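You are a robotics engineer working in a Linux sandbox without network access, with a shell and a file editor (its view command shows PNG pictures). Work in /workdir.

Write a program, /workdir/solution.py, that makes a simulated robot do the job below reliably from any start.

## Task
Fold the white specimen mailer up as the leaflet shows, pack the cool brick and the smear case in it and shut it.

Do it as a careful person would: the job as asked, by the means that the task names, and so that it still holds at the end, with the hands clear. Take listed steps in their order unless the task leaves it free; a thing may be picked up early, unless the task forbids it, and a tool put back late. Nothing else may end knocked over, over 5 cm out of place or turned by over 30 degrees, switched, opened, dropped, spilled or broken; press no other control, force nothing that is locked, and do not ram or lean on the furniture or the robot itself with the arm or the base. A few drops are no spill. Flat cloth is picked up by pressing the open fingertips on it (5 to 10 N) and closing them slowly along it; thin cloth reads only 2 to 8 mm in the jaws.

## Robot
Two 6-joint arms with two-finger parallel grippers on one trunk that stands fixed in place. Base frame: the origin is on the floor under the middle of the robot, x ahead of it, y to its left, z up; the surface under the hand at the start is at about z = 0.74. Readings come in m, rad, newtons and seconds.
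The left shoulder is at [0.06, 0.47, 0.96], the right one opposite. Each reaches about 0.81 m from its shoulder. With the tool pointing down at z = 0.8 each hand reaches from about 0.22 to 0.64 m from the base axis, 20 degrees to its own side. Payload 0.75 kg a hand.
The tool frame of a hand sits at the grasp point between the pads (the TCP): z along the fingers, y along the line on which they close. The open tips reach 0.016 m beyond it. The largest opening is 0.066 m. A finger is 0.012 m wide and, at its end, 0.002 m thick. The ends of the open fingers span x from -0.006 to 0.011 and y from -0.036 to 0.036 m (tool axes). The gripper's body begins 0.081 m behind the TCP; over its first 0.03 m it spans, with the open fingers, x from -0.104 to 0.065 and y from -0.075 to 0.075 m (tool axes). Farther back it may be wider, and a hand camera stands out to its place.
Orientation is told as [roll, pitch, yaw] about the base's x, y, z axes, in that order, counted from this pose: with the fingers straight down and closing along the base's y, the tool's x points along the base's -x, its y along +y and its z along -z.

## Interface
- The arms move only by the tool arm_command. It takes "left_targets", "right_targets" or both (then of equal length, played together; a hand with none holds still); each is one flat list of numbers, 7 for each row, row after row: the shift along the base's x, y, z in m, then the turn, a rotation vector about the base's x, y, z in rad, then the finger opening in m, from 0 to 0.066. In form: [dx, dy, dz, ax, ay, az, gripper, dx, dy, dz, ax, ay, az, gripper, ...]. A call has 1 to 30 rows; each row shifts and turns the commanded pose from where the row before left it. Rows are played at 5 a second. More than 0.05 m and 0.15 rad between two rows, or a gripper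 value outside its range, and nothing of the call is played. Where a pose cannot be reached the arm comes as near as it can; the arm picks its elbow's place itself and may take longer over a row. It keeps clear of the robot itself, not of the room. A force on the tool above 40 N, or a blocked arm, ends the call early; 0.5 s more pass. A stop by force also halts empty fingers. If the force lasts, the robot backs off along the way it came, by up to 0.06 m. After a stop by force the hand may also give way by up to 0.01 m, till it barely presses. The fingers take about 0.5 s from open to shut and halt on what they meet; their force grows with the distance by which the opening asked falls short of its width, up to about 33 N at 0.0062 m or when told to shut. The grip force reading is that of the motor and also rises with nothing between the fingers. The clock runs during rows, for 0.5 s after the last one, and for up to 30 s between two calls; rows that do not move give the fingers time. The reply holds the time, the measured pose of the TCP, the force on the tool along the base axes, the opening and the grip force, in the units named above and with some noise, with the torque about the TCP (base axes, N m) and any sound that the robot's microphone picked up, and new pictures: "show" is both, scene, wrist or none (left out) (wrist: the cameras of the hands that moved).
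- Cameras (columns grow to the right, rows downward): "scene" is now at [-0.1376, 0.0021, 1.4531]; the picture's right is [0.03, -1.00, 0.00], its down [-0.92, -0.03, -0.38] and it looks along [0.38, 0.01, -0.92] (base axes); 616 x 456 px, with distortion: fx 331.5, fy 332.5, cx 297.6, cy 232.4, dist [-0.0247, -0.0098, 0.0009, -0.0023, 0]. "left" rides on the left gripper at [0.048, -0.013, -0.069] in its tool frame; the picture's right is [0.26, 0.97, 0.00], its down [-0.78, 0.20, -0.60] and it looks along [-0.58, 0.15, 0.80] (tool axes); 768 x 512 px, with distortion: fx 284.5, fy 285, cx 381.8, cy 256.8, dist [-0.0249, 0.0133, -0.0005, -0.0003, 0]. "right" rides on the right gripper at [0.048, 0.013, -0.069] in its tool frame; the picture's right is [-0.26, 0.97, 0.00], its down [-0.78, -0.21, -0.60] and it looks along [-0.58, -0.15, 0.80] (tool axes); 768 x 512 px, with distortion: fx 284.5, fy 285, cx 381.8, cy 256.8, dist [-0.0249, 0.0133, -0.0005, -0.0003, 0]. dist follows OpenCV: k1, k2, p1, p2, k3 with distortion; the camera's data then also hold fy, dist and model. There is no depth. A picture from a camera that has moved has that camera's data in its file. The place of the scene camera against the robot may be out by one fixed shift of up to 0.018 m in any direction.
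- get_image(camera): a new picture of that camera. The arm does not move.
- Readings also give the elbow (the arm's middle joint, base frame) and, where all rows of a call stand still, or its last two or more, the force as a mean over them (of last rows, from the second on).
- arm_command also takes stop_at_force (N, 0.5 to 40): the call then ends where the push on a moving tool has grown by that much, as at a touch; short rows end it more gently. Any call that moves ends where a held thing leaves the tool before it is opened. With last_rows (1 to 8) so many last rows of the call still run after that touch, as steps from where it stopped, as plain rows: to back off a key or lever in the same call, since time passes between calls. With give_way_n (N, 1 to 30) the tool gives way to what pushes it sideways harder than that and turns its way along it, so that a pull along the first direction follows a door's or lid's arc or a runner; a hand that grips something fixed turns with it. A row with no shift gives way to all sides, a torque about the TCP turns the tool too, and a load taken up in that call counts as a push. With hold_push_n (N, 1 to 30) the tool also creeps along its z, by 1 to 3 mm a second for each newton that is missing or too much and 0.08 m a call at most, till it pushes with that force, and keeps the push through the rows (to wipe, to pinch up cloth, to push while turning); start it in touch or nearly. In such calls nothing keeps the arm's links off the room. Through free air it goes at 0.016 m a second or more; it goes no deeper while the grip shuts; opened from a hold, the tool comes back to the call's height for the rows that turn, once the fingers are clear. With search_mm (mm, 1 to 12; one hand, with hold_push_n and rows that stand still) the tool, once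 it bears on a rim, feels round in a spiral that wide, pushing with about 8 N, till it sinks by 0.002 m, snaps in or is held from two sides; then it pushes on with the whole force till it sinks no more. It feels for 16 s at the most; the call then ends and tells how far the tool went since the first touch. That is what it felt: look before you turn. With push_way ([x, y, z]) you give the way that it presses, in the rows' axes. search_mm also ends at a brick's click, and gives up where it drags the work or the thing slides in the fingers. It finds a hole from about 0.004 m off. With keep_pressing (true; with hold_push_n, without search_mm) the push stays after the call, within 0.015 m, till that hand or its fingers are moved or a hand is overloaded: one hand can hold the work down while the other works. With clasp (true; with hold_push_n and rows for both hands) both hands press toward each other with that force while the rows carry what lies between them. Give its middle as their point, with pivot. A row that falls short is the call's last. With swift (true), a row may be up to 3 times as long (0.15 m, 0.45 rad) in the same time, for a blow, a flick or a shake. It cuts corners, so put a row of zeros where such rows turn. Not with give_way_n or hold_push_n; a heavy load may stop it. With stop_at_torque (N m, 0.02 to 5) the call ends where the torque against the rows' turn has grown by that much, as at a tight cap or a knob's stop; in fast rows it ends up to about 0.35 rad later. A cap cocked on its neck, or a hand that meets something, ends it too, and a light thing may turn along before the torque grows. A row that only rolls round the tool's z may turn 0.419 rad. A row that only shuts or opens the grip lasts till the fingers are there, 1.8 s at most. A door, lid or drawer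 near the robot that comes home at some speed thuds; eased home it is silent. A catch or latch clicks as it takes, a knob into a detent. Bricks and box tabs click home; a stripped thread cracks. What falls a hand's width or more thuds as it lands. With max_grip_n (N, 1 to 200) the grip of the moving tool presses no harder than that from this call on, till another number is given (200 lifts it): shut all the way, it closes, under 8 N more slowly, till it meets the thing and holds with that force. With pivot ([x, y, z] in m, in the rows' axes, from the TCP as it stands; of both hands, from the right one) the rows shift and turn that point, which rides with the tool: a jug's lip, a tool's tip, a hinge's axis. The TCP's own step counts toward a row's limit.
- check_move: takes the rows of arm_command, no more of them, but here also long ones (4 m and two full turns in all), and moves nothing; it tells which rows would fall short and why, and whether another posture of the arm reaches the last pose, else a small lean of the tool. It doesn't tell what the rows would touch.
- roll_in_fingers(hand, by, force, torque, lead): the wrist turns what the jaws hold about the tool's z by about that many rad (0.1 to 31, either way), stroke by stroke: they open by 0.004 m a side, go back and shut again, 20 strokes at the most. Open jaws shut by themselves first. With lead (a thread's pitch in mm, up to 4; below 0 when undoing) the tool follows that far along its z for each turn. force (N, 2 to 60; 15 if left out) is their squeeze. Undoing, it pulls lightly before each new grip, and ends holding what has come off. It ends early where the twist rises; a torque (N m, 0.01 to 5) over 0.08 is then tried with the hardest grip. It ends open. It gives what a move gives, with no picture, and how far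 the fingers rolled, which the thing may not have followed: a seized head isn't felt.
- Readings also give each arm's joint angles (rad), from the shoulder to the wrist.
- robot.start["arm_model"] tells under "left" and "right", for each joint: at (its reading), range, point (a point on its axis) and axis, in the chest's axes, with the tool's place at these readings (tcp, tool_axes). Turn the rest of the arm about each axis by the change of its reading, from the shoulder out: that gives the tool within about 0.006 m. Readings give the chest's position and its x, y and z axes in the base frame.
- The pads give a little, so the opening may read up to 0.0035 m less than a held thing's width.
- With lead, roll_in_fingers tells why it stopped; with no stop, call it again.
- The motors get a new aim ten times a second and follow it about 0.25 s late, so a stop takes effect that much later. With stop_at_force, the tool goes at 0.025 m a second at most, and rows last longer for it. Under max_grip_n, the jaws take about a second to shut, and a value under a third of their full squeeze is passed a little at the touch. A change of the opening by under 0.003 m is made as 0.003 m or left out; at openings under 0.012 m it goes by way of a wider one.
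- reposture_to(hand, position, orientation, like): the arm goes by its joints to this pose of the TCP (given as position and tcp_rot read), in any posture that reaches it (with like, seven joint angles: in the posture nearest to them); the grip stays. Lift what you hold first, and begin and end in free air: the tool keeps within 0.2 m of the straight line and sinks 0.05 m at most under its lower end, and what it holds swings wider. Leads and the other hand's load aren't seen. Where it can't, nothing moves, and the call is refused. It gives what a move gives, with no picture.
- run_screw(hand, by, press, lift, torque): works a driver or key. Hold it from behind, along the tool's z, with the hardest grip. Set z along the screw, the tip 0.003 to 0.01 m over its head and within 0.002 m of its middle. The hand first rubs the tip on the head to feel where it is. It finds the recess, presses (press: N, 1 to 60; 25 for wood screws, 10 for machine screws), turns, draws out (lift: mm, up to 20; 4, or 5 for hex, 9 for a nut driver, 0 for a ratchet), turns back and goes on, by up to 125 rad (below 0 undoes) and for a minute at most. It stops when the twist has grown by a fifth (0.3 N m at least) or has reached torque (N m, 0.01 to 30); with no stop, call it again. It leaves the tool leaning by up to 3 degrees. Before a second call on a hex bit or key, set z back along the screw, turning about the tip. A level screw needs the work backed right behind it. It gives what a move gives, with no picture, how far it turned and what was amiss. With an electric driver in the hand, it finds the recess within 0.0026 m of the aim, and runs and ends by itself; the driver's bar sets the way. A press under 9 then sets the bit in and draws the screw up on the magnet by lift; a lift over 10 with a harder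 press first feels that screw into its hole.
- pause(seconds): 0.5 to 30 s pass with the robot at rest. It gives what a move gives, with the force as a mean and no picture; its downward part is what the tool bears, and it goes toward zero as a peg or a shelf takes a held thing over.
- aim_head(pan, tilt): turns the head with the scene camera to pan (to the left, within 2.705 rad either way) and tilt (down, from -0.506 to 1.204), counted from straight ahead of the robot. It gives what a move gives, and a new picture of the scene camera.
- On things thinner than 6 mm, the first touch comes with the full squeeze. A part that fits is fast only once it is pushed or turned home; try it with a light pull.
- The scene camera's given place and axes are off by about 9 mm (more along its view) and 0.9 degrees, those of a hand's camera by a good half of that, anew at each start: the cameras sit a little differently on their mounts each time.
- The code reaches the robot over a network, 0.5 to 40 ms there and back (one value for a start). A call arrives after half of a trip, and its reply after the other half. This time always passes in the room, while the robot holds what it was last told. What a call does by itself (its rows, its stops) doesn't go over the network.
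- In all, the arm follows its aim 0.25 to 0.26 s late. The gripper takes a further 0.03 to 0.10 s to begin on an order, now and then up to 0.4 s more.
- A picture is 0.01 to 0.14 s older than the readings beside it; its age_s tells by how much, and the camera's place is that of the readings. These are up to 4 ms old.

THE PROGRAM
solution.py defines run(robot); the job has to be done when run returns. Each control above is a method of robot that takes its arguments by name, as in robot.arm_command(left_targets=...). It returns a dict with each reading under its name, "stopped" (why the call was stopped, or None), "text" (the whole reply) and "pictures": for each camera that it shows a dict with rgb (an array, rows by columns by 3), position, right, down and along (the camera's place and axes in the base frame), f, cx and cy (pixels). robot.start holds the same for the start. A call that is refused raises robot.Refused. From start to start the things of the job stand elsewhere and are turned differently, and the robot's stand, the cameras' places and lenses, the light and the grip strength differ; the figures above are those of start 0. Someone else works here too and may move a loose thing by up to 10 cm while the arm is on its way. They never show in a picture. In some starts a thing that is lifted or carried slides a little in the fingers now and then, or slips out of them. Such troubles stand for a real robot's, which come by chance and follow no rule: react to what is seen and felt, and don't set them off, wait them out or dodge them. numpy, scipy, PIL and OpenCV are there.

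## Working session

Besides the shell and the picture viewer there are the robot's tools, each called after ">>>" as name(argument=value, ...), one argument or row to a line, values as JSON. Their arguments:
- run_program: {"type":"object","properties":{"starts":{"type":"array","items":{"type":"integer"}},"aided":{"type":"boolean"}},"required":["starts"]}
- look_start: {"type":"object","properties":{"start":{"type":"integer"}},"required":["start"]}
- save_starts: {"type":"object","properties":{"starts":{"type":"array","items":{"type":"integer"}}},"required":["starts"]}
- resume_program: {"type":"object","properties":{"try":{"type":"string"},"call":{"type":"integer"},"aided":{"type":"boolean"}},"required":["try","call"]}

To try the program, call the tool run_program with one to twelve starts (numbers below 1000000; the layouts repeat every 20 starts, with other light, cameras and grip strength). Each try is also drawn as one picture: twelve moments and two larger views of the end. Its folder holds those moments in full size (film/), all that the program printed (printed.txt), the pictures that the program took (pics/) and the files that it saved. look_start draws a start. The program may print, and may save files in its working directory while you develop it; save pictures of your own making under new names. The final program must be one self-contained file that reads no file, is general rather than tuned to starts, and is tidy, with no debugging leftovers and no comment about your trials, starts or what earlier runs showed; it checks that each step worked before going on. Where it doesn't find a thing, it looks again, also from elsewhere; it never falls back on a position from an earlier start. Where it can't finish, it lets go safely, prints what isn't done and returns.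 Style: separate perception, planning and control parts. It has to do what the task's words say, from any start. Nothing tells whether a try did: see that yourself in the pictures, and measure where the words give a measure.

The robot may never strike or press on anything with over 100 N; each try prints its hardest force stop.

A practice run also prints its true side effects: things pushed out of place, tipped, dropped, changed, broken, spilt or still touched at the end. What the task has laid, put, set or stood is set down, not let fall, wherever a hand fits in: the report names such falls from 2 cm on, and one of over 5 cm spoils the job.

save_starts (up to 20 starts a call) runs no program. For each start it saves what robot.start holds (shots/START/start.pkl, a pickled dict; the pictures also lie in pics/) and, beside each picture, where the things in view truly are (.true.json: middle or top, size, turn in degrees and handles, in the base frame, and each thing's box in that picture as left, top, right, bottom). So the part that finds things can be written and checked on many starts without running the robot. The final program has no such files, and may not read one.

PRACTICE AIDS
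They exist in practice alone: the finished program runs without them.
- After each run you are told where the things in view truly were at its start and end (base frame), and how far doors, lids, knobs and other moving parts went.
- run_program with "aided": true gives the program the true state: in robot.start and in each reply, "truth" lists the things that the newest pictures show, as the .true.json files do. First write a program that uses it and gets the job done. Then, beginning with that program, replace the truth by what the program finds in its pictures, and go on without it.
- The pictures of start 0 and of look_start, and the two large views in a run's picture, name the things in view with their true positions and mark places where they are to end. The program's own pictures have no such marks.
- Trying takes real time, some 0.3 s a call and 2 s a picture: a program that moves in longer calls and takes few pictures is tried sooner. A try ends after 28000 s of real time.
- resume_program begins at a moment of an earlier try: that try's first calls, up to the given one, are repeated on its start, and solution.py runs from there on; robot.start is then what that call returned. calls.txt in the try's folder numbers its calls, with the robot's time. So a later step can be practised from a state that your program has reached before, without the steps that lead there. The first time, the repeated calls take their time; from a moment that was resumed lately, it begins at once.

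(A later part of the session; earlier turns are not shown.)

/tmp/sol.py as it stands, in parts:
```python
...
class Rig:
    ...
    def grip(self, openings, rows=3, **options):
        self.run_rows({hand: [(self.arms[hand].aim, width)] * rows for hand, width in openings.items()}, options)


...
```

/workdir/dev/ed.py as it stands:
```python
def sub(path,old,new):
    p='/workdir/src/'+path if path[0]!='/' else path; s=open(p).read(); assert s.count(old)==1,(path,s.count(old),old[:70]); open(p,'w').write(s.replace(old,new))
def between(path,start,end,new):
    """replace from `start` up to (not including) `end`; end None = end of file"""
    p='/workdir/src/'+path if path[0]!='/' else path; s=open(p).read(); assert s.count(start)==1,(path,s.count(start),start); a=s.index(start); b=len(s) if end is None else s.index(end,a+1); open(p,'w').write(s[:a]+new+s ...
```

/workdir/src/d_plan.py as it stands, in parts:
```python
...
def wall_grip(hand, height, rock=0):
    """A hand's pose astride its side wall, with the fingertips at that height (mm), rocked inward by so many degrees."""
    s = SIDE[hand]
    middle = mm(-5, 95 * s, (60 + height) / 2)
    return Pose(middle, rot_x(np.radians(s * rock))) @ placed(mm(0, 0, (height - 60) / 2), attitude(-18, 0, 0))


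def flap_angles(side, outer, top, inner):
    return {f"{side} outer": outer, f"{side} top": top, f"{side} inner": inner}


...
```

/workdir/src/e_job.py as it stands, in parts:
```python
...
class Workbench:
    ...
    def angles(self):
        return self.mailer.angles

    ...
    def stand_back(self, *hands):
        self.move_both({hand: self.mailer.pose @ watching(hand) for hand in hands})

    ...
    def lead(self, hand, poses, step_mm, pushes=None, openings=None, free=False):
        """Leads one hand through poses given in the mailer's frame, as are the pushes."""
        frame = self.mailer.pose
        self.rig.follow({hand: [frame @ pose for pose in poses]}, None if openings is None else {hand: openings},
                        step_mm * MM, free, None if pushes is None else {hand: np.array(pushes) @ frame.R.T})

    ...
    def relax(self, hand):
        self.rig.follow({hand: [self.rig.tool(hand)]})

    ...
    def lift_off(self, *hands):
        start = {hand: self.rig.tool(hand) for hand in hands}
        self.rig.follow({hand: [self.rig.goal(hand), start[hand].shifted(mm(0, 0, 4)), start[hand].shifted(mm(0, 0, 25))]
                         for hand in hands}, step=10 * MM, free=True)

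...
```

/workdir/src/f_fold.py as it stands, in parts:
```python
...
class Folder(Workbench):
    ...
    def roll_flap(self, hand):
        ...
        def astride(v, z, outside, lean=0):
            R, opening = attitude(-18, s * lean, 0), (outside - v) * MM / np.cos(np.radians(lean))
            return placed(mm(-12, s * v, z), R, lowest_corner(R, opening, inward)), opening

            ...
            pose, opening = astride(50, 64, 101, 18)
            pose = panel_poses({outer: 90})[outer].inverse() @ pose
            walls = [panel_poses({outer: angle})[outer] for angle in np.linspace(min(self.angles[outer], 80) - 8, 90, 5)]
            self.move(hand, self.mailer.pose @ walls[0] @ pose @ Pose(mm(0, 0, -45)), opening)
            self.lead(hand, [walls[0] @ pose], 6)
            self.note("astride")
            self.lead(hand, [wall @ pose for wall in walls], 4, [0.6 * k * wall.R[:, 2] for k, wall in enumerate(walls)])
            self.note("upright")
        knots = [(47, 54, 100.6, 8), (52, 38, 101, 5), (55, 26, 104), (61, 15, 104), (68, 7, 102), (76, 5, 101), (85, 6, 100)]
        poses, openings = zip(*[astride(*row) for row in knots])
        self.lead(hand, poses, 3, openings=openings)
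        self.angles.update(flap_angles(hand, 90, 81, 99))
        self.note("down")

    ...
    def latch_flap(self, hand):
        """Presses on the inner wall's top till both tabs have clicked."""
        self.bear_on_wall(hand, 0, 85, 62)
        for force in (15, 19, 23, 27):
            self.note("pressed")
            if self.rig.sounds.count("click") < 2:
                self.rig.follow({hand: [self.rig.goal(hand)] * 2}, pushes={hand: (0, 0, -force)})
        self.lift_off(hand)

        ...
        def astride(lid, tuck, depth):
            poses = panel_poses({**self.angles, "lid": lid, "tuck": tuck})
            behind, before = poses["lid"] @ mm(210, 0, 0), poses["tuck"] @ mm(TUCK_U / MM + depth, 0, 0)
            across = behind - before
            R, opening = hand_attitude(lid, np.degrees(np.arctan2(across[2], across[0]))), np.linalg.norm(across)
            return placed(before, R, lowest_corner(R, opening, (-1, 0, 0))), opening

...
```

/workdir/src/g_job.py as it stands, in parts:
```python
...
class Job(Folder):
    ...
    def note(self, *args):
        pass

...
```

```bash
cd /workdir && cat src/d_plan.py src/c_control.py
```

```text
# ======================================================================================
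# Planning
# ======================================================================================

def rpy_pose(position, roll, pitch, yaw):
    return Pose(position, rot_z(yaw) @ rot_y(pitch) @ rot_x(roll) @ FINGERS_DOWN)


def parked(hand):
    return rpy_pose((0.30, 0.40 * SIDE[hand], 1.0), 0, 0, 0)


def attitude(lean_u, lean_v, yaw):
    """Fingers down, turned by `yaw`, with the wrist leaning toward u and v; all in degrees.

    At no yaw the fingers close along v and the camera is on the robot's side.
    """
    return rot_vec(np.radians([-lean_v, lean_u, 0])) @ rot_z(np.radians(yaw)) @ FINGERS_DOWN


def lowest_corner(R, opening=0.0, outward=None):
    """The lowest corner of the fingertips (tool frame); of one pad only if the way `outward` to it is given."""
    sides = (1, -1) if outward is None else (np.sign(R[:, 1] @ outward),)
    across = opening / 2 + (TIP_THICKNESS if outward is None else 0)
    corners = np.array([(x, s * across, TIP[2]) for x in TIP_EDGES for s in sides])
    return corners[np.argmin(corners @ R[2])]


def placed(point, R, contact=TIP):
    """The tool pose that has `contact` (tool frame) at `point`."""
    return Pose(np.asarray(point, float) - R @ contact, R)


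def survey_poses(hand, blank):
    """Hand poses from which the camera sees the blank, in postures that differ in every joint."""
    s = SIDE[hand]
    shift = np.clip(s * blank.p[1], -0.02, 0.12)
    spots = [(0.30, 0.10, 0.93, 0, 0, 0.5), (0.33, 0.08, 0.92, -0.6, 0, 0), (0.30, 0.08, 0.84, -0.15, -0.3, -0.3),
             (0.36, 0.24, 0.87, -0.55, 0, -1.57), (0.33, 0.15, 0.96, 0.1, 0.2, -1.57),
             (0.44, 0.17, 0.90, -0.2, 0.3, -2.1), (0.42, 0.11, 0.92, -0.35, 0, -2.8)]
    return [rpy_pose((x, s * (y + shift), z), s * roll, pitch, s * yaw) for x, y, z, roll, pitch, yaw in spots]


def watching(hand):
    """A hand's pose, in the mailer's frame, from which its camera sees all of the mailer."""
    s = SIDE[hand]
    return placed(mm(-65, 140 * s, 175), attitude(-8, 32 * s, -30 * s))


def touching(point, R, opening=0.0):
    """The tool pose with the middle of the fingertips over `point` and their lowest corner at its height."""
    pose = placed(point, R)
    return pose.shifted((0, 0, point[2] - (pose @ lowest_corner(R, opening))[2]))


def ease(hand, pose):
    """How far an arm stays from its limits at a pose."""
    q = inverse(hand, pose)
    return -1.0 if q is None else min(joint_margin(q), q[4] - 0.1, q[2] - 0.3)


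def block_grip(hand, lean, turn, tilt=0):
    """The hand's pose in the frame of a flat block: across its upper half, leaning along it and tilted across it."""
    s = SIDE[hand]
    return Pose(R=rot_z(turn)) @ touching(mm(0, 0, 5 - abs(tilt) / 3), attitude(tilt, lean * s, -90 * s), OPEN)


def choose_grip(room, pose):
    """Lean, turn and tilt of the grip on a block at `pose` that is easiest for the arm and keeps the hand clear."""
    hand = room.hand

    def comfort(choice):
        grasp = pose @ block_grip(hand, *choice)
        reach = min(0.25, *(ease(hand, grasp.shifted((0, 0, z))) for z in (0, 0.08)))
        if reach < 0:
            return reach - 10
        return reach + 30 * min(room.gap(inverse(hand, grasp), OPEN) - 1.5 * MM, 0) - 0.02 * abs(choice[2])

    return max(((lean, turn, tilt) for tilt in (0, 4, -4, 8, -8) for lean in (16, 24, 8, 3)
                for turn in (-np.pi / 2, np.pi / 2)), key=comfort)


def lookout_poses(hand):
    """Hand poses from which the camera sees, between them, all of the hand's half of the table."""
    s = SIDE[hand]
    return [rpy_pose((x, s * y, 0.98), 0, 0, s * yaw)
            for x, y, yaw in ((0.30, 0.40, 0), (0.33, 0.30, -1.5), (0.36, 0.12, -1.6), (0.40, 0.30, -2.8))]


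# ---- touching the card ----

def against(angles, name, spot, R, opening=0.0, finger=None):
    """The tool pose with a fingertip at `spot` (u, v in mm) of a panel's outer face, backed off till it only touches.

    All is in the mailer's frame. With an open hand, `finger` points from its middle to the finger that touches.
    """
    panel = panel_poses(angles)[name]
    outward = -panel.R[:, 2]
    sides = (1, -1) if finger is None else (int(np.sign(R[:, 1] @ finger)),)
    tips = np.array([(x, s * (opening / 2 + y), TIP[2]) for x in TIP_EDGES for s in sides for y in (0, TIP_THICKNESS)])
    pose = placed(panel @ mm(*spot, 0), R, tips.mean(0))
    points = pose.inverse() @ (panel @ (panel_points(name) * (1, 1, 0)))
    fingers = hand_solids("left", round(opening / MM))
    depths = [fingers[(1 - s) // 2].last_exit(points, -R.T @ outward) for s in sides]
    return pose.shifted(max(*depths, ((tips.mean(0) - tips) @ R.T @ outward).max()) * outward)


def under_edge(angles, name, spot, R, opening, finger, depth=0.0):
    """The tool pose with one pad on the lower rim of a panel at `spot`, `depth` from the pad's tip."""
    return placed(panel_poses(angles)[name] @ mm(*spot, 0), R, lowest_corner(R, opening, finger) - (0, 0, depth))


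def wing_pinch(back, lid, twist=0, wing=0, front=0, depth=30, ramp=0, opening=CARD):
    """The right hand's pose round the lid's right wing, with the mailer tipped over its front crease by `front`."""
    poses = panel_poses({"back": back, "lid": lid, "right wing": wing, "front": front})
    pad = np.array([TIP[0], -opening / 2, TIP[2] - depth * MM])
    pose = poses["front"].inverse() @ poses["right wing"] @ placed(mm(178, -136.6, 0), attitude(0, ramp - 90, 0), pad)
    return pose @ Pose(R=rot_z(np.radians(twist)))


def front_push(angle, lean, opening):
    """The right hand's pose with its near pad on the outside of the front wall."""
    wall, R = panel_poses({"front": angle})["front"], rot_y(np.radians(lean)) @ attitude(0, -12, 90)
    corner = lowest_corner(R, opening, (-1, 0, 0))
    pose, side = placed(wall @ mm(-101, 40, 0), R, corner), np.sign(corner[1])
    overlap = side * (pose.inverse() @ (wall @ mm(-114.7, 40, 0)))[1] - opening / 2
    return pose.shifted(max(overlap, 0) * side * R[:, 1])


def wall_grip(hand, height, rock=0):
    """A hand's pose astride its side wall, with the fingertips at that height (mm), rocked inward by so many degrees."""
    s = SIDE[hand]
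    middle = mm(-5, 95 * s, (60 + height) / 2)
    return Pose(middle, rot_x(np.radians(s * rock))) @ placed(mm(0, 0, (height - 60) / 2), attitude(-18, 0, 0))


def flap_angles(side, outer, top, inner):
    return {f"{side} outer": outer, f"{side} top": top, f"{side} inner": inner}


def between(knots, parts):
    """The rows of a table with evenly spaced rows put in."""
    knots = np.array(knots, float)
    return np.vstack([knots[:1]] + [np.linspace(a, b, parts + 1)[1:] for a, b in zip(knots, knots[1:])])


# ---- keeping clear ----

class Room:
    """What a hand must keep clear of: the furniture, the given points, and the other hand."""

    def __init__(self, hand, points, other_joints, other_opening):
        self.hand = hand
        other = hand_skin(OTHER[hand], forward(OTHER[hand], other_joints), other_opening)
        self.points = np.vstack([points, other])
        self.margins = np.r_[np.full(len(points), CARD / 2), np.full(len(other), 12 * MM)]

    def gap(self, q, opening):
        tool, joints, _ = arm_chain(self.hand, q)
        x, _, z = hand_skin(self.hand, tool, opening).T
        leaflet = (LEAFLET_FOOT - x) * np.cos(LEAFLET_LEAN) + (z - TABLE_Z) * np.sin(LEAFLET_LEAN)
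        gaps = [z.min() - TABLE_Z, np.maximum(x - PLATFORM_FRONT, z - PLATFORM_TOP).min(),
                np.maximum(leaflet, z - LEAFLET_TOP).min()]
        elbow, forearm = joints[2], joints[3] - joints[2]
        along = np.clip((self.points - elbow) @ forearm / FOREARM ** 2, 0, 1)
        gaps.append(np.linalg.norm(self.points - elbow - along[:, None] * forearm, axis=1).min() - FOREARM_RADIUS)
        local = tool.inverse() @ self.points
        near = np.linalg.norm(local - (0, 0, -0.1), axis=1) < 0.19
        if near.any():
            gaps += [(solid.distances(local[near]) - self.margins[near]).min()
                     for solid in hand_solids(self.hand, round(opening / MM))]
        return min(gaps)


def joint_line(start, end):
    """Joint angles from `start` (left out) to `end`, one row apart."""
    count = 1 + int(np.max(np.abs(end - start) / (0.05, 0.06, 0.08, 0.12, 0.1, 0.12)))
    return list(np.linspace(start, end, count + 1)[1:])


def plan_transit(room, start, end, opening):
    """The shortest of several joint paths from `start` to `end` that keeps well clear of everything."""
    hand = room.hand

    def escapes(q):
        pose = forward(hand, q)
        shifts = [(0, 0, rise) for rise in (0.04, 0.09, 0.16)]
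        shifts += [-back * pose.R[:, 2] for back in (0.05, 0.11)]
        shifts += [(-back, SIDE[hand] * out, rise) for back in (0, 0.05) for out, rise in ((0.08, 0.08), (0.15, 0.14))]
        found = [inverse(hand, pose.shifted(shift)) for shift in shifts]
        return [[]] + [[via] for via in found if via is not None and joint_margin(via) > 0.08 and via[4] > 0.2]

    ends = [(forward(hand, q).p, room.gap(q, opening)) for q in (start, end)]
    known = {}

    def spare(a, b):
        """By how much the line from a to b has more room than is asked for; less is asked near the path's ends."""
        key = a.tobytes() + b.tobytes()
        if key not in known:
            known[key] = 0.0
            for q in joint_line(a, b):
                place = forward(hand, q).p
                asked = min([18 * MM] + [gap - 3 * MM + 0.15 * np.linalg.norm(place - p) for p, gap in ends])
                known[key] = min(known[key], room.gap(q, opening) - asked)
                if known[key] < -12 * MM:
                    break
        return known[key]

    aside = inverse(hand, parked(hand))
    routes = [[start, *out, *middle, *back, end] for out in escapes(start) for back in escapes(end) for middle in ([], [aside])]
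    routes.sort(key=lambda route: sum(len(joint_line(a, b)) + 2 for a, b in zip(route, route[1:])))
    best, most = None, -12 * MM
    for route in routes:
        least = 0.0
        for a, b in zip(route, route[1:]):
            least = min(least, spare(a, b))
            if least <= most:
                break
        if least > most:
            best, most = route, least
        if most >= 0:
            break
    if best is None:
        raise Setback(f"no free way for the {hand} hand")
    return [start] + [q for a, b in zip(best, best[1:]) for q in joint_line(a, b)]


# ======================================================================================
# Control
# ======================================================================================

MOVING_JOINTS = [0, 1, 3, 4, 5, 6]
MOST_ROWS = 30


class Arm:
    """One soft arm: where it is, what it was last told, and how far its joints trail their command."""

    SAG = np.array([0, 2.6, 2.0, 0, 3.0, 0]) * 1e-3            # rad for each N m of weight
    DRAG = np.array([2.5, 3.2, 4.0, 2.6, 3.6, 3.2]) * 1e-3     # rad, against the joint's motion
    STIFFNESS = np.array([60.0, 260, 210, 30, 60, 10])         # N m for each rad
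    GIVE = 0.2                                                 # share of the strain that the joints really move
    DRAG_BY_LOAD = np.array([0, 1.4, 1.05, 0, 0, 0]) * 1e-3

    def __init__(self, hand, reply):
        self.hand = hand
        self.read(reply)
        self.aim = self.reading
        self.grip = OPEN
        self.sense = np.zeros(6)
        self.restart()

    def read(self, reply):
        def value(name):
            return np.array(reply[f"{self.hand}_{name}"], float)

        self.reading = Pose(value("position"), Rotation.from_euler("xyz", value("tcp_rot")).as_matrix() @ FINGERS_DOWN)
        coarse = value("joint angles")[MOVING_JOINTS]
        off = forward(self.hand, coarse)
        error = np.r_[(self.reading.p - off.p) / 0.1e-3, vec_rot(self.reading.R @ off.R.T) / 0.5e-3]
        slopes = jacobian(self.hand, coarse) / np.array([0.1e-3] * 3 + [0.5e-3] * 3)[:, None]
        self.joints = coarse + np.linalg.solve(slopes.T @ slopes + np.eye(6) / 1.5e-3 ** 2, slopes.T @ error)
        self.width, self.force = float(value("width")), value("contact_force")

    def lead(self, q, sense):
        """How far the command must be ahead of joint angles q that are moving in that sense."""
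        load = weight_torques(self.hand, q)
        return -self.SAG * load + (self.DRAG + self.DRAG_BY_LOAD * np.abs(load)) * sense

    def commands(self, joint_path, pushes):
        """The aims that make the joints follow the path while the fingertips push with the given forces."""
        aims = []
        self.travel = np.zeros(6)
        self.holding &= np.allclose(joint_path[-1], self.goal, atol=1e-4)
        for q, push in zip(joint_path, pushes):
            strain = jacobian(self.hand, q, TIP)[:3].T @ push / self.STIFFNESS
            moved = q + self.GIVE * strain - self.turning_point
            going = (np.abs(moved) > 1.2e-3) | (moved * self.sense > 0)
            sense = np.where(going, np.sign(moved), self.sense)
            self.travel = np.where(sense == self.sense, self.travel, 0) + np.abs(moved) * going
            self.turning_point, self.sense = self.turning_point + moved * going, sense
            aims.append(forward(self.hand, q + self.lead(q, self.sense) + strain))
            self.goal, self.push = q, np.array(push, float)
        return aims

    def restart(self):
        """Plans the next move from where the arm is, not from where it was sent."""
        self.goal, self.turning_point, self.push, self.holding = self.joints, self.joints, np.zeros(3), False

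    def halt(self):
        """After a stop the command is the pose then measured, under which the arm has since sagged."""
        load = weight_torques(self.hand, self.joints)
        sagged = np.maximum(self.SAG * np.abs(load) - 0.5 * (self.DRAG + self.DRAG_BY_LOAD * np.abs(load)), 0)
        self.aim = forward(self.hand, self.joints - np.sign(load) * sagged)

    def learn(self):
        """After a move through free air, corrects the record of the command by where the arm came to rest."""
        told = inverse(self.hand, self.aim, self.joints)
        implied = self.joints + self.lead(self.joints, self.sense)
        if told is None or abs(self.joints[4]) < 0.15:
            self.aim = self.aim.toward(forward(self.hand, implied), 0.5)
        else:
            missed = implied - told
            trust = np.where((self.travel > 6e-3) | (np.abs(missed) > 0.012), 0.85, 0.4)
            self.aim = forward(self.hand, told + trust * missed)
        self.restart()


class Rig:
    """The robot's two arms and its cameras, in true coordinates."""

    def __init__(self, robot):
        self.robot = robot
        self.reply = robot.start
        self.calibration = Calibration()
        self.arms = {hand: Arm(hand, robot.start) for hand in HANDS}
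        self.sounds = []

    def take(self, reply):
        self.reply = reply
        for heard in re.findall(r"heard: (.*)", reply["text"]):
            self.sounds += heard.split(", ")
        for arm in self.arms.values():
            arm.read(reply)

    def joints(self, hand):
        return self.arms[hand].joints + self.calibration.offsets(hand)

    def tool(self, hand):
        return forward(hand, self.joints(hand))

    def goal(self, hand):
        return forward(hand, self.arms[hand].goal + self.calibration.offsets(hand))

    def look(self, camera):
        picture = self.robot.get_image(camera=camera)["pictures"][camera]
        arm = self.arms.get(camera)
        view = View(camera, picture, arm.joints, arm.reading) if arm else View(camera, picture)
        view.pose = view.expected = self.calibration.camera_pose(view)
        view.hands = {hand: (self.tool(hand), self.arms[hand].width) for hand in HANDS}
        return view

    def solve_path(self, hand, poses):
        path, q = [], self.joints(hand)
        for pose in poses:
            q = inverse(hand, pose, q)
            if q is None or joint_margin(q - self.calibration.offsets(hand)) < 0.02:
                raise Setback(f"the {hand} hand cannot reach {np.round(pose.p, 3)}")
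            path.append(q)
        return path

    def play(self, joint_paths, grips=None, free=True, pushes=None, **options):
        """Plays paths of true joint angles, one entry a row; `grips` holds an opening or one for each row."""
        count = max(len(path) for path in joint_paths.values())
        rows = {}
        for hand, path in joint_paths.items():
            arm = self.arms[hand]
            path = [q - self.calibration.offsets(hand) for q in path]
            grip = np.atleast_1d((grips or {}).get(hand, arm.grip))
            aims = arm.commands(path, np.broadcast_to((pushes or {}).get(hand, np.zeros(3)), (len(path), 3)))
            rows[hand] = [(aims[min(k, len(aims) - 1)], grip[min(k, len(grip) - 1)]) for k in range(count)]
        self.run_rows(rows, options)
        if free:
            for hand in joint_paths:
                self.arms[hand].learn()

    def run_rows(self, rows, options):
        """Sends rows of (aim, opening), going on after stops that mean no harm."""
        stops = 0
        while len(next(iter(rows.values()))):
            rows = self.within_limits(rows)
            count = len(next(iter(rows.values())))
            resting = {hand: [(arm.aim, arm.grip)] * count for hand, arm in self.arms.items() if hand not in rows}
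            before = {hand: arm.reading for hand, arm in self.arms.items()}
            played = MOST_ROWS
            trouble = self.send({hand: part[:played] for hand, part in rows.items()}, options)
            if trouble:
                stop = re.search(r"row (\d+) \((left|right) hand\)", trouble)
                stops += 1 if "held thing left" in trouble else 4
                if stop is None or stops > 12 or not self.harmless(trouble, stop.group(2), before):
                    for arm in self.arms.values():
                        arm.restart()
                    raise Setback(trouble.split(";")[0])
                played, rows = int(stop.group(1)) - 1, {**rows, **resting}
            rows = {hand: part[played:] for hand, part in rows.items()}

    def harmless(self, trouble, hand, before):
        """Whether a stop came of card slipping between the jaws, or of a jolt to a hand that only holds the work down."""
        arm = self.arms[hand]
        jolt = "force on the tool" in trouble and arm.holding and arm.reading.near(before[hand], 4 * MM, 0.03)
        return jolt or "held thing left" in trouble

    def within_limits(self, rows):
        """Splits rows that are too long for the robot."""
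        split = {hand: [] for hand in rows}
        before = {hand: self.arms[hand].aim for hand in rows}
        for step in zip(*rows.values()):
            step = dict(zip(rows, step))
            parts = max(int(np.max(np.divide(before[hand].gap(aim), (0.048, 0.145)))) + 1
                        for hand, (aim, _) in step.items())
            for hand, (aim, grip) in step.items():
                split[hand] += [(before[hand].toward(aim, (k + 1) / parts), grip) for k in range(parts)]
                before[hand] = aim
        return split

    def send(self, rows, options):
        """Sends one call's rows, and gives the reason if they were not played as asked."""
        targets, last = {}, {}
        for hand, part in rows.items():
            flat, before = [], self.arms[hand].aim
            for aim, grip in part:
                flat += [*(aim.p - before.p), *vec_rot(aim.R @ before.R.T), np.clip(grip, 0, OPEN)]
                before = aim
            targets[f"{hand}_targets"], last[hand] = [float(x) for x in flat], (before, float(flat[-1]))
        try:
            self.take(self.robot.arm_command(show="none", **targets, **options))
        except self.robot.Refused as refusal:
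            return f"a move was refused: {refusal}"
        for hand in rows:
            self.arms[hand].aim, self.arms[hand].grip = last[hand]
        short = [hand for hand in rows if f"{hand} hand out of reach" in self.reply["text"]]
        for hand in HANDS if self.reply["stopped"] else short:
            self.arms[hand].halt()
        return self.reply["stopped"] or (f"the {short[0]} hand fell short" if short else None)

    def follow(self, paths, grips=None, step=4 * MM, free=False, pushes=None, **options):
        """Leads the hands in straight lines through their lists of poses, in step with each other.

        `grips` and `pushes` hold one value for a hand, or one for each of its poses.
        """
        count = max(len(path) for path in paths.values())

        def padded(values):
            return list(values) + [values[-1]] * (count - len(values))

        knots = {hand: [(self.goal(hand), self.arms[hand].grip, self.arms[hand].push)] + list(zip(
            padded(path), padded(np.atleast_1d((grips or {}).get(hand, self.arms[hand].grip))),
            padded(np.reshape((pushes or {}).get(hand, np.zeros(3)), (-1, 3))))) for hand, path in paths.items()}
        dense = {hand: [] for hand in paths}
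        for k in range(count):
            parts = max(int(np.max(np.divide(own[k][0].gap(own[k + 1][0]), (step, min(0.13, 9 * step))))) + 1
                        for own in knots.values())
            for hand, own in knots.items():
                (pose, grip, push), (next_pose, next_grip, next_push) = own[k:k + 2]
                dense[hand] += [(pose.toward(next_pose, s), grip + s * (next_grip - grip), push + s * (next_push - push))
                                for s in np.arange(1, parts + 1) / parts]
        self.play({hand: self.solve_path(hand, [row[0] for row in rows]) for hand, rows in dense.items()},
                  {hand: [row[1] for row in rows] for hand, rows in dense.items()}, free,
                  {hand: [row[2] for row in rows] for hand, rows in dense.items()}, **options)

    def swing(self, hand, joint_path, opening):
        """Swings a hand through free air along a path of joint angles, easing into its end."""
        tail = [joint_path[-2] + share * (joint_path[-1] - joint_path[-2]) for share in (0.7, 1.0)]
        self.play({hand: joint_path[1:-1] + tail}, {hand: opening})

    def grip(self, openings, rows=3, **options):
        self.run_rows({hand: [(self.arms[hand].aim, width)] * rows for hand, width in openings.items()}, options)
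```

```bash
cd /workdir && cat src/a_geometry.py | sed -n 150,354p
```

```text
def inverse(hand, pose, like=None):
    """Elbow-up joint angles for a tool pose, with the wrist posture nearest to `like`; None if too far."""
    s = -SIDE[hand]
    wrist = pose.p - WRIST_TO_TCP * pose.R[:, 2] - shoulder(hand)
    upper, bend = np.linalg.norm(UPPER_ARM), np.arctan2(UPPER_ARM[0], UPPER_ARM[2])
    cosine = (wrist @ wrist - upper ** 2 - FOREARM ** 2) / (2 * upper * FOREARM)
    if abs(cosine) > 1:
        return None
    heading, elbow = np.arctan2(wrist[1], wrist[0]), np.arccos(cosine)
    lift = (np.arctan2(np.hypot(wrist[0], wrist[1]), wrist[2]) - bend
            - np.arctan2(FOREARM * np.sin(elbow), upper + FOREARM * cosine))
    rest = (rot_z(heading) @ rot_y(lift + elbow + bend)).T @ pose.R
    roll, pitch = np.arctan2(rest[1, 2], rest[0, 2]), np.arccos(np.clip(rest[2, 2], -1, 1))
    spin = np.arctan2(rest[2, 1], -rest[2, 0])
    plain = np.array([s * heading, lift, elbow + bend, s * roll, pitch, s * spin])
    if like is None:
        return plain
    flipped = np.r_[plain[:3], wrap(plain[3] + np.pi), -pitch, wrap(plain[5] + np.pi)]
    return min(plain, flipped, key=lambda q: np.abs(q - like).sum())


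def joint_margin(q):
    return min((q - JOINT_RANGE[:, 0]).min(), (JOINT_RANGE[:, 1] - q).min())


def weight_torques(hand, q):
    """Rough torque of the arm's own weight about each joint."""
    tool, points, axes = arm_chain(hand, q)
    lumps = ((0.8, (points[1] + points[2]) / 2, 1), (0.9, (points[2] + points[4]) / 2, 2),
             (0.9, (points[4] + tool.p) / 2, 5))
    torques = np.zeros(6)
    for mass, centre, last in lumps:
        arm = centre - points[:last + 1]
        torques[:last + 1] += 9.8 * mass * (arm[:, 0] * axes[:last + 1, 1] - arm[:, 1] * axes[:last + 1, 0])
    return torques


def jacobian(hand, q, point=(0, 0, 0)):
    """Speed of a point of the tool (three rows) and turn of the tool (three rows) for each joint."""
    tool, points, axes = arm_chain(hand, q)
    return np.vstack([np.cross(axes, tool @ point - points).T, axes.T])


# ---- the hands ----

class Solid:
    """A convex part of the hand, spanned by boxes that are given as ranges of x, y and z in mm."""

    def __init__(self, *boxes):
        corners = mm(*[(a, b, c) for x, y, z in boxes for a in x for b in y for c in z])
        hull = ConvexHull(corners)
        self.planes = np.unique(hull.equations.round(7), axis=0)
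        edges = {tuple(sorted(face[[k, k - 1]])) for face in hull.simplices for k in range(3)}
        skin = np.vstack([np.linspace(corners[a], corners[b], int(np.linalg.norm(corners[a] - corners[b]) / 0.025) + 2)
                          for a, b in edges])
        self.skin = np.unique(skin.round(4), axis=0)

    def distances(self, points):
        return (points @ self.planes[:, :3].T + self.planes[:, 3]).max(1)

    def hides(self, eye, points):
        outside = self.planes[:, :3] @ eye + self.planes[:, 3]
        rate = (points - eye) @ self.planes[:, :3].T + 1e-12
        entry, leaving = np.where(rate < 0, -outside / rate, 0).max(1), np.where(rate > 0, -outside / rate, 1).min(1)
        return (entry < leaving) & (outside.max() > 2 * MM)

    def last_exit(self, points, way):
        """How far the points must go that way till the last of them has left the solid."""
        rate = self.planes[:, :3] @ way + 1e-9
        crossing = -(points @ self.planes[:, :3].T + self.planes[:, 3]) / rate
        entry, leaving = crossing[:, rate < 0].max(1), crossing[:, rate > 0].min(1)
        return leaving[entry < leaving].max(initial=0.0)


@lru_cache(None)
def hand_solids(hand, opening_mm):
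    half, lens = opening_mm / 2, -13 * SIDE[hand]
    sections = (((-2, 9), 2, 16.5), ((-17, 17), 20, -20), ((-24, 25), 30, -40), ((-25, 25), 40, -81))
    fingers = [Solid(*[(x, (s * half, s * (half + thick)), (z,)) for x, thick, z in sections]) for s in (1, -1)]
    return fingers + [Solid(((-35, 22), (-75, 75), (-81, -120))),
                      Solid(((-120, -57), (-21, 21), (-87, -135)), ((-30,), (-21, 21), (-100, -135))),
                      Solid(((36, 65), (lens - 16, lens + 16), (-62, -110)), ((20,), (lens - 16, lens + 16), (-81, -110))),
                      Solid(((-38, 38), (-38, 38), (-120, -235)))]


def hand_skin(hand, tool, opening):
    return tool @ np.vstack([solid.skin for solid in hand_solids(hand, round(opening / MM))])


# ---- the mailer: u runs from the front wall to the lid, v to the left, w up ----

CARD = 2.8 * MM
BASE_U, BASE_V = 56.5 * MM, 98.2 * MM
EAR_V, TOP_V, INNER_V, INNER_END = 94.8 * MM, 156.4 * MM, 163.1 * MM, 220.4 * MM
LID_U, TUCK_U, TUCK_END, WING_V = 114.4 * MM, 224.4 * MM, 276.9 * MM, 87.2 * MM


class Panel:
    """One flat piece of the blank: its outline (mm), and the crease that joins it to its parent."""

    def __init__(self, parent, pivot, axis, outline):
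        self.parent = parent
        self.pivot = np.array([pivot[0], pivot[1], CARD / 2])
        self.axis = np.array([axis[0], axis[1], 0.0])
        points = np.array(outline, float) * MM
        ahead = np.roll(points, -1, 0)
        anticlockwise = (points[:, 0] * ahead[:, 1] - points[:, 1] * ahead[:, 0]).sum() > 0
        self.outline = points if anticlockwise else points[::-1]


def blank_panels():
    def both_sides(half):
        return half + [(u, -v) for u, v in half[::-1]]

    def both_ends(half):
        return half + [(-u, v) for u, v in half[::-1]]

    ear = [(59.5, 94.8), (59.5, 144.3), (63.5, 148.2), (96.7, 148.2), (110.8, 123.1), (112.6, 94.8)]
    wing = [(117.2, 87.2), (118.8, 96), (122.6, 104), (129, 112), (137.8, 120), (149.6, 128.4),
            (163.7, 136.6), (200.9, 136.6), (218.4, 87.2)]
    panels = {
        "base": Panel(None, (0, 0), (1, 0), both_sides([(-56.5, 98.2), (56.5, 98.2)])),
        "front": Panel("base", (-BASE_U, 0), (0, 1), both_sides(
            [(-104.2, 3), (-107.5, 8.3), (-114.7, 11), (-114.7, 96.3), (-56.5, 96.3)])),
        "back": Panel("base", (BASE_U, 0), (0, -1), both_sides([(56.5, 96.3), (114.4, 96.3)])),
        "lid": Panel("back", (LID_U, 0), (0, -1), both_sides([(114.4, 88.3), (224.4, 88.3)])),
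        "tuck": Panel("lid", (TUCK_U, 0), (0, -1), both_sides(
            [(224.4, 82.7), (255, 82.7), (263.5, 81), (270.5, 76.3), (275.2, 69.3), (276.9, 61)])),
    }
    for side, s in SIDE.items():
        def add(name, parent, v, outline):
            panels[f"{side} {name}"] = Panel(parent, (0, s * v), (s, 0), [(a, s * b) for a, b in outline])

        add("front ear", "front", EAR_V, [(-u, v) for u, v in ear])
        add("back ear", "back", EAR_V, ear)
        add("wing", "lid", WING_V, wing)
        add("outer", "base", BASE_V, both_ends([(58, 98.2), (58, 156.4)]))
        add("top", f"{side} outer", TOP_V, both_ends([(54, 156.4), (54, 163.1)]))
        add("inner", f"{side} top", INNER_V, both_ends([(54, 163.1), (50.8, 220.4)]))
    return panels


PANELS = blank_panels()
CREASES = [name for name in PANELS if name != "base"]


def panel_poses(angles):
    """Where each panel is in the mailer's frame, for crease angles in degrees (flat where not given)."""
    poses = {"base": Pose()}
    for name in CREASES:
        panel = PANELS[name]
        turn = rot_vec(panel.axis * np.radians(angles.get(name, 0.0)))
        poses[name] = poses[panel.parent] @ Pose(panel.pivot - turn @ panel.pivot, turn)
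    return poses


def inside_polygon(outline, points):
    a, b = outline[None], np.roll(outline, -1, 0)[None]
    x, y = points[:, :1], points[:, 1:2]
    straddles = (a[..., 1] > y) != (b[..., 1] > y)
    crossing = a[..., 0] + (y - a[..., 1]) * (b[..., 0] - a[..., 0]) / (b[..., 1] - a[..., 1] + 1e-12)
    return (straddles & (x < crossing)).sum(1) % 2 == 1


@lru_cache(None)
def panel_points(name):
    """Points spread over a panel and along its outline, halfway through the card."""
    outline = PANELS[name].outline
    low, high = outline.min(0) + 5 * MM, outline.max(0)
    grid = np.mgrid[low[0]:high[0]:12 * MM, low[1]:high[1]:12 * MM].reshape(2, -1).T
    rim = [np.linspace(a, b, int(np.linalg.norm(b - a) / (6 * MM)) + 2)[1:]
           for a, b in zip(outline, np.roll(outline, -1, 0))]
    points = np.vstack([grid[inside_polygon(outline, grid)], *rim])
    return np.c_[points, np.full(len(points), CARD / 2)]


class Mailer:
    """The mailer's pose on the table and the angles of its creases."""

    def __init__(self, pose, angles=None):
        self.pose = pose
        self.angles = {**dict.fromkeys(CREASES, 0.0), **(angles or {})}

    def bent(self, angles):
        return Mailer(self.pose, {**self.angles, **angles})

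    def panels(self):
        return {name: self.pose @ pose for name, pose in panel_poses(self.angles).items()}

    def points(self):
        return np.vstack([pose @ panel_points(name) for name, pose in self.panels().items()])


class Item:
    """A flat block to be packed; the x axis of its pose runs along its length."""

    def __init__(self, name, colour, size):
        self.name, self.colour, self.size = name, colour, size
        self.pose = None       # where it lies, if that is known
        self.hand = None       # the hand that carries it
        self.grip = None       # that hand's pose in the item's frame

    def points(self):
        return self.pose @ (np.mgrid[-0.5:0.5:9j, -0.5:0.5:5j, 1:1:1j].reshape(3, -1).T * self.size)
```

```bash
cd /workdir && ls runs | tail -12 && tail -c 5000 runs/079_start16/printed.txt
```

```text
070_start8
071_start16
071_start3
071_start8
072_start16
073_start16
074_start3
075_start16
076_start3
077_start16
078_start16
079_start16
35.6 RI=106.3 RO=90.4 RT=73.9 n12 [415, -7, 741] -90.0 
 #531 405 4 -3° front=83 back=85 lid=-37 RO=51 RI=62;
@531 latch right wall AGAIN: z -0.3,
#538 astride [  -5.5 -125.6   56.1] F[-2. -2.  2.] w54.1 RFE=87.1 RI=71.3 RO=52.0 RT=40.7 n12 [409, 3, 741] -94.0 

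#540 upright [ -6.5 -74.5  57.3] F[-3. -5.  0.] w54.1 RFE=90.0 RO=90.4 n12 [409, 3, 741] -94.0 

#542 down [ -3.9 -92.3   8. ] F[ 4.  5. -3.] w13.9 RI=114.3 RT=60.7 n12 [409, 4, 741] -94.0 

#548 rocked [ -7.2 -99.2  30.1] F[-4. -5.  9.] w14.6 RI=111.9 RT=68.1 n12 [408, 2, 741] -94.0 
 #555 403 17 -6° front=82 back=85 lid=-36 RO=52 RI=62;
@555 latch right wall AGAIN: z -0.2,
#562 astride [  -6.4 -124.3   57. ] F[-2. -2.  2.] w54.1 RFE=85.8 RI=71.3 RO=52.0 RT=40.7 n12 [407, 16, 741] -97.0 
 <563 right hand out of reach, approached as far as the arm can: row 17 (row 17: the arm can't take that pose from this posture; short by 0.003 m and 0.017 >Setback while trying to latch the right wall: the right hand fell short
 #570 400 20 -6° front=82 back=85 lid=-36 RO=52 RI=61;
@570 latch right wall AGAIN: z -0.3 0.3, #582 406 -2 -1° c0.79; z -0.3,
#589 astride [  -6.3 -123.7   55.4] F[-2. -2.  3.] w54.1 back=83.9 RFE=84.3 RO=43.8 n12 [410, 0, 741] -92.0 

#591 upright [ -7.  -72.5  58.5] F[-2. -5.  1.] w54.1 RFE=89.3 RO=88.8 n12 [410, 0, 741] -92.0 

#593 down [ -6.9 -90.3   8.9] F[ 4.  6. -3.] w15.3 RI=114.7 RO=90.0 RT=60.2 n12 [410, 1, 741] -91.0 

#599 rocked [ -7.4 -99.2  30.1] F[-5. -6. 10.] w14.6 RFE=90.1 RI=103.5 RT=76.8 n12 [411, -4, 741] -91.0 
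 #606 399 5 -4° front=84 back=85 lid=-37 RO=52 RI=63;
@606 latch right wall AGAIN: z -0.3,
#613 astride [  -5.  -124.7   56. ] F[-3. -1.  2.] w54.1 back=84.7 RBE=86.8 RFE=86.8 RI=71.1 RO=51.9 RT=42.1 n12 [403, 4, 741] -95.0 

#615 upright [ -7.4 -74.4  57.4] F[-3. -6. -0.] w54.1 RBE=90.0 RFE=90.0 RO=90.4 n12 [403, 4, 741] -95.0 

#617 down [ -4.8 -91.7   8.3] F[ 2.  5. -3.] w15.3 RI=112.0 RT=62.7 n12 [403, 6, 741] -95.0 
 <622 click, click>
#623 rocked [ -6.  -99.   31.2] F[-2. -4. 10.] w14.3 lid=-36.5 RI=100.9 RT=79.5 n12 [404, 3, 741] -95.0 
 #630 400 6 -5° front=87 back=88 lid=-37 RO=88 RI=94;
@630 lift left flap: z 0.2, z 0.9,
#641 pried [-11.2 172.7  53.9] F[-0.  3. -2.] w40.5 back=87.9 front=87.9 LI=12.9 LO=18.0 LT=16.8 RI=102.4 RO=89.7 RT=76.7 n12 [405, 5, 741] -95.0 
 #649 392 3 -6° LO=3 LI=4;
@649 raise left wall: z 0.3, #667 386 2 -7° LO=50 LI=11 c0.82;
@667 latch left wall: #679 399 6 1°; z 0.5,
#689 down [-3.  91.1 14.9] F[ 1. -0.  3.] w18.4 LBE=89.5 LFE=89.5 LI=91.6 LO=89.7 LT=77.0 RI=103.7 RT=75.4 n12 [404, 4, 741] -90.0 
 <694 click, click>
#695 rocked [-8.2 98.5 30.5] F[-3.  6. 10.] w14.6 LI=99.2 LO=90.4 LT=81.2 n12 [400, 4, 741] -91.0 
 #702 398 1 -1° front=89 back=89 lid=-37 LO=88 LI=91 c0.85;
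@702 latch left wall AGAIN: z -2.1,
#708 pressed [-1.7 85.3 60.7] F[ 0. -3. 16.] w0.0 back=89.1 front=89.3 LI=88.1 LO=89.5 LT=92.3 n12 [402, 0, 742] -91.0 

#709 pressed [-1.7 85.3 60.7] F[ 0. -3. 16.] w0.0  n12 [402, 0, 742] -91.0 

#710 pressed [-1.7 85.3 60.7] F[ 0. -3. 16.] w0.0  n12 [402, 0, 742] -91.0 

#711 pressed [-1.7 85.3 60.7] F[ 0. -3. 16.] w0.0  n12 [402, 0, 742] -91.0 
 #716 398 1 -1° front=89 back=89 lid=-35 LO=88 LI=92;
@716 pack cool brick: #718 1mm 0°; <722 lslip>Setback while trying to pack the cool brick: the cool brick is not in the jaws
 #727 398 2 -1° front=89 back=90 lid=-38 c0.79;
@727 pack cool brick AGAIN: #732 2mm 9°; #739 398 1 -1° c0.79;Setback while trying to pack the cool brick: the mailer was moved
 #745 402 0 -4° front=89 back=90 lid=-39 c0.53;
@745 pack cool brick AGAIN: #748 402 0 -4° c0.75; z 3.3, #757 0mm 2°; #761 402 0 -4° front=89 back=90 lid=-38 c0.76;
@761 pack smear case: #763 7mm 10°; #769 402 1 -4° c0.76;Setback while trying to pack the smear case: the mailer was moved
 #776 402 15 1° front=89 back=91 lid=-40 c0.67;
@776 pack smear case AGAIN: #779 402 15 1° c0.75; z 3.8, #788 2mm 1°; #792 402 15 1° front=89 back=91 lid=-39 c0.77;
@792 fold tuck flap:Setback while trying to fold the tuck flap: the right hand cannot reach [ 0.56 -0.1   0.93]
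 #803 403 13 1° lid=-39 tuck=3 c0.77;
@803 fold tuck flap AGAIN: #825 405 8 1° lid=-39 tuck=63 c0.79;
@825 fold right wing in: #853 406 6 2° lid=-40 RW=92 c0.79;
@853 fold left wing in: #881 407 9 0° lid=-41 LW=93 c0.79;
@881 shut lid: z -0.0,
#890 pulled [-60.5  -7.9 117.3] F[-1.  6. -0.] w66.0 back=91.3 LT=89.2 LW=93.6 lid=54.4 RI=92.2 RT=88.3 RW=92.8 tuck=66.0 n12 [411, 6, 741] -90.0 

#892 turned [-38.4 -11.9  97.5] F[-2. -1.  4.] w34.7 lid=57.4 tuck=107.0 n12 [411, 6, 741] -90.0 

#895 insisted [ 4.4   1.67 -3.  ] [-28.9  -3.2  97.5] F[-3. -0.  4.] w34.7 back=90.4 lid=55.2 tuck=120.2 n12 [411, 6, 741] -90.0 

#897 entered [-47.6 -10.2  74.5] F[ 0.  1. -0.] w25.2 back=91.3 lid=75.5 tuck=100.7 n12 [411, 6, 741] -90.0 

#903 low [ 0.67  0.39 -0.  ] [-70.   -3.9  67.5] F[-2.  4.  1.] w59.8 lid=82.0 tuck=96.7 n12 [411, 6, 741] -90.0 
 #912 407 8 0° front=88 back=92 lid=91 tuck=86 c0.83;
DONE
```

```bash
cd /workdir && grep -n -A22 "def hook_flap\|def latch_flap" snaps/s071/f_fold.py | head -60; cat runs/078_start16/printed.txt | head -40; cat dev/ed.py; head -30 runs/079_start16/printed.txt
```

```text
358:    def latch_flap(self, hand):
359-        """Squeezes the double wall lightly and strokes it downward till both tabs have clicked into their slots."""
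360-        for squeeze in (8, 11, 14):
361-            self.lead(hand, [wall_stroke(hand, 30)], 6, openings=[0.016], free=True)
362-            self.rig.grip({hand: 0.0}, max_grip_n=squeeze)
363-            self.lead(hand, [wall_stroke(hand, 21)], 2, [(0, 0, -0.8 * squeeze)])
364-            self.relax(hand)
365-            self.rig.grip({hand: 0.02}, max_grip_n=200)
366-            if self.rig.sounds.count("click") >= 2:
367-                break
368-        self.slide(hand, mm(0, 0, 55))
369-
370-    # ---- packing ----
371-
372-    def set_aside(self, item):
373-        """Moves an item out of the room that the folding needs."""
374-        self.pick(item)
375-        hand = item.hand
376-        others = [other.pose.p for other in self.items if other.pose is not None]
377-        spots = [table_pose(x, 0.44 * SIDE[hand], turn, self.mailer.pose.p[2])
378-                 for x in (0.36, 0.30, 0.44, 0.50) for turn in np.radians(np.arange(0, 360, 30))]
379-        spot = max((spot for spot in spots if all(np.linalg.norm(spot.p - p) > 0.11 for p in others)),
380-                   key=lambda spot: min(0.4, *(ease(hand, (spot @ item.grip).shifted((0, 0, z))) for z in (0, 0.08)))
resumed ('071_start16', 447)
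 z -0.3,
#454 astride [  -4.6 -125.9   55.6] F[-2. -2.  2.] w53.7 back=90.0 front=83.0 LBE=92.2 LFE=90.4 RBE=89.5 RFE=89.0 RI=65.3 RO=51.7 RT=40.2 RW=1.4 n12 [405, 4, 741] -93.0 

#456 upright [ -6.8 -74.   58.3] F[-4. -7.  1.] w54.1 RFE=90.0 RO=90.4 n12 [405, 4, 741] -93.0 

#458 down [ -3.1 -92.1   8.5] F[ 4.  5. -4.] w13.9 RI=111.0 RT=64.0 n12 [406, 5, 741] -93.0 

#463 gripped [ -7.1 -94.5  36.6] F[ 2.  3. -0.] w8.2 lid=-34.0 RI=117.7 RT=62.0 n12 [405, 5, 742] -93.0 

#465 rocked [ -6.8 -98.3  34.1] F[-3. -6. 12.] w18.4 RI=104.8 RT=75.5 n12 [406, 5, 741] -93.0 

#470 gripped [ -3.  -94.6  34.2] F[ 2.  3. -0.] w8.2 RI=114.9 RT=65.0 n12 [410, 5, 742] -93.0 

#472 rocked [ -2.9 -98.7  31.6] F[ 2. -2. 13.] w19.0 RI=101.0 RT=79.4 n12 [410, 5, 741] -93.0 

#477 gripped [ -5.7 -96.2  38.7] F[ 4.  6. -0.] w8.2 back=87.9 lid=-34.9 RI=107.3 RT=72.9 n12 [408, 3, 742] -93.0 
 <478 click, click>
#479 rocked [ -6.  -98.8  35.4] F[-2. -6.  9.] w17.7 RI=99.4 RT=81.0 n12 [408, 4, 741] -93.0 

#483 end [ -4.6 -94.5  84.9] F[-1.  0. -4.] w34.3 front=87.5 RO=89.6 RT=79.4 n12 [409, 6, 741] -93.0 
 #487 405 7 -3° front=87 back=88 lid=-34 RO=88 RI=95;def sub(path,old,new):
    p='/workdir/src/'+path if path[0]!='/' else path; s=open(p).read(); assert s.count(old)==1,(path,s.count(old),old[:70]); open(p,'w').write(s.replace(old,new))
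def between(path,start,end,new):
    """replace from `start` up to (not including) `end`; end None = end of file"""
    p='/workdir/src/'+path if path[0]!='/' else path; s=open(p).read(); assert s.count(start)==1,(path,s.count(start),start); a=s.index(start); b=len(s) if end is None else s.index(end,a+1); open(p,'w').write(s[:a]+new+s[b:])
resumed ('071_start16', 447)

@447 latch right wall: z -0.3,
#454 astride [  -5.2 -125.8   56. ] F[-3. -2.  2.] w53.7 back=90.0 front=83.0 LBE=92.2 LFE=90.4 RBE=89.5 RFE=89.0 RI=65.3 RO=51.7 RT=40.2 RW=1.4 n12 [405, 4, 741] -93.0 

#456 upright [ -7.3 -73.8  58. ] F[-4. -7.  1.] w54.1 RFE=90.0 RO=90.4 n12 [405, 4, 741] -93.0 

#458 down [ -3.2 -92.2   8.2] F[ 4.  4. -2.] w13.6 RI=110.8 RT=64.5 n12 [406, 5, 741] -93.0 

#464 rocked [ -6.8 -98.1  31.9] F[-3. -5. 14.] w14.3 front=82.2 lid=-34.0 RI=112.4 RT=67.5 n12 [405, 4, 741] -93.0 
 #471 403 16 -5° front=82 back=88 lid=-34 RO=52 RI=61;
@471 latch right wall AGAIN: z -0.2,
#478 astride [  -6.2 -125.5   56.6] F[-2. -1.  2.] w53.7 back=87.8 RFE=87.0 RI=69.9 RO=51.8 RT=40.2 n12 [408, 14, 741] -95.0 

#480 upright [ -7.8 -74.6  58. ] F[-4. -8.  2.] w54.4 RFE=90.1 RO=90.4 n12 [408, 14, 741] -95.0 

#482 down [ -4.2 -93.5   8. ] F[ 4.  6. -4.] w13.9 RI=113.7 RT=61.3 n12 [408, 15, 741] -95.0 

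#488 rocked [ -7.  -98.1  32. ] F[-2. -5. 14.] w14.3 RI=110.0 RT=70.1 n12 [408, 15, 741] -95.0 
 #495 403 27 -10° front=83 back=86 lid=-36 RO=52 RI=61;
@495 latch right wall AGAIN: z 0.1 0.5, #507 408 -4 1° c0.76; z -0.2,
#514 astride [  -6.6 -123.8   56.1] F[-3. -2.  2.] w54.1 back=84.8 RFE=83.8 RI=66.3 RO=43.2 RT=36.6 n12 [412, -3, 741] -90.0 

#516 upright [ -7.8 -72.7  58.6] F[-2. -5.  0.] w54.1 RFE=89.4 RO=89.5 n12 [412, -3, 741] -90.0 

#518 down [ -6.6 -90.7   8.4] F[ 4.  6. -2.] w14.6 RI=113.7 RT=61.0 n12 [412, -3, 741] -90.0 

#524 rocked [ -7.3 -99.8  29. ] F[-4. -5.  8.] w14.6 front=82.9 lid=-35.6 RI=106.3 RO=90.4 RT=73.9 n12 [415, -7, 741] -90.0 
 #531 405 4 -3° front=83 back=85 lid=-37 RO=51 RI=62;
@531 latch right wall AGAIN: z -0.3,
```

```bash
cd /workdir && grep -o "@[0-9]* [a-z ]*wall[ A-Z]*:" runs/071_start16/printed.txt runs/071_start3/printed.txt | head -40; python3 - <<'E'
import sys; sys.path.insert(0,'dev')
from ed import *
between('f_fold.py','''        knots = [(47, 54, 100.6, 8)''','''    def latch_flap''','''        for knots in ([(48, 63, 100.6, 15, 1), (79, 62, 101, 22, 5)], [(79, 52, 101, 15, 12)], [(78, 38, 101, 5, 9)], [(77, 22, 101, 0, 6)], [(76, 5, 101, 0, 3)], [(85, 6, 100, 0, 0)]):
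            poses, openings = zip(*[astride(*row[:4]) for row in knots])
            self.lead(hand, poses, 3, [(0, 0, -row[4]) for row in knots], openings)
            self.note(f"k{knots[-1][1]}")
        self.angles.update(flap_angles(hand, 90, 81, 99))

    def has_clicked(self):
        return self.rig.sounds.count("click") >= 2

    def hook_flap(self, hand):
        """Grips the double wall and rocks the hand inward, which shears the inner wall's tabs down into their slots."""
        self.lead(hand, [wall_grip(hand, 33)], 6, openings=[0.016], free=True)
        self.rig.grip({hand: 0.0}, max_grip_n=20)
        self.note("gripped")
        self.lift_off(OTHER[hand])
        self.stand_back(OTHER[hand])
        for _ in range(4):
            self.rig.grip({hand: 0.0}, max_grip_n=30)
            self.lead(hand, [wall_grip(hand, 33, rock) for rock in (0, 12, 24)], 2, [(0, 0, -10)])
            self.note("rocked")
            self.relax(hand)
            if self.has_clicked():
                break
            self.rig.grip({hand: self.rig.arms[hand].width + 5 * MM})
            self.lead(hand, [wall_grip(hand, 33)], 4, openings=[0.014], free=True)
        self.rig.grip({hand: 0.03}, max_grip_n=200)
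        self.lead(hand, [wall_grip(hand, 45), wall_grip(hand, 85)], 10, openings=[0.036], free=True)

''')
sub('f_fold.py','if self.rig.sounds.count("click") < 2:','if not self.has_clicked():')
sub('g_job.py','self.rig.sounds.count("click") >= 2','self.has_clicked()')
E
```

```text
runs/071_start16/printed.txt:@66 crease back wall:
runs/071_start16/printed.txt:@117 crease back wall AGAIN:
runs/071_start16/printed.txt:@148 crease front wall:
runs/071_start16/printed.txt:@407 raise right wall:
runs/071_start16/printed.txt:@425 latch right wall:
runs/071_start16/printed.txt:@447 latch right wall AGAIN:
runs/071_start16/printed.txt:@478 latch right wall AGAIN:
runs/071_start16/printed.txt:@508 latch right wall AGAIN:
runs/071_start16/printed.txt:@538 latch right wall AGAIN:
runs/071_start3/printed.txt:@64 crease back wall:
runs/071_start3/printed.txt:@107 crease front wall:
runs/071_start3/printed.txt:@398 raise right wall:
runs/071_start3/printed.txt:@416 latch right wall:
runs/071_start3/printed.txt:@456 raise left wall:
runs/071_start3/printed.txt:@474 latch left wall:
```

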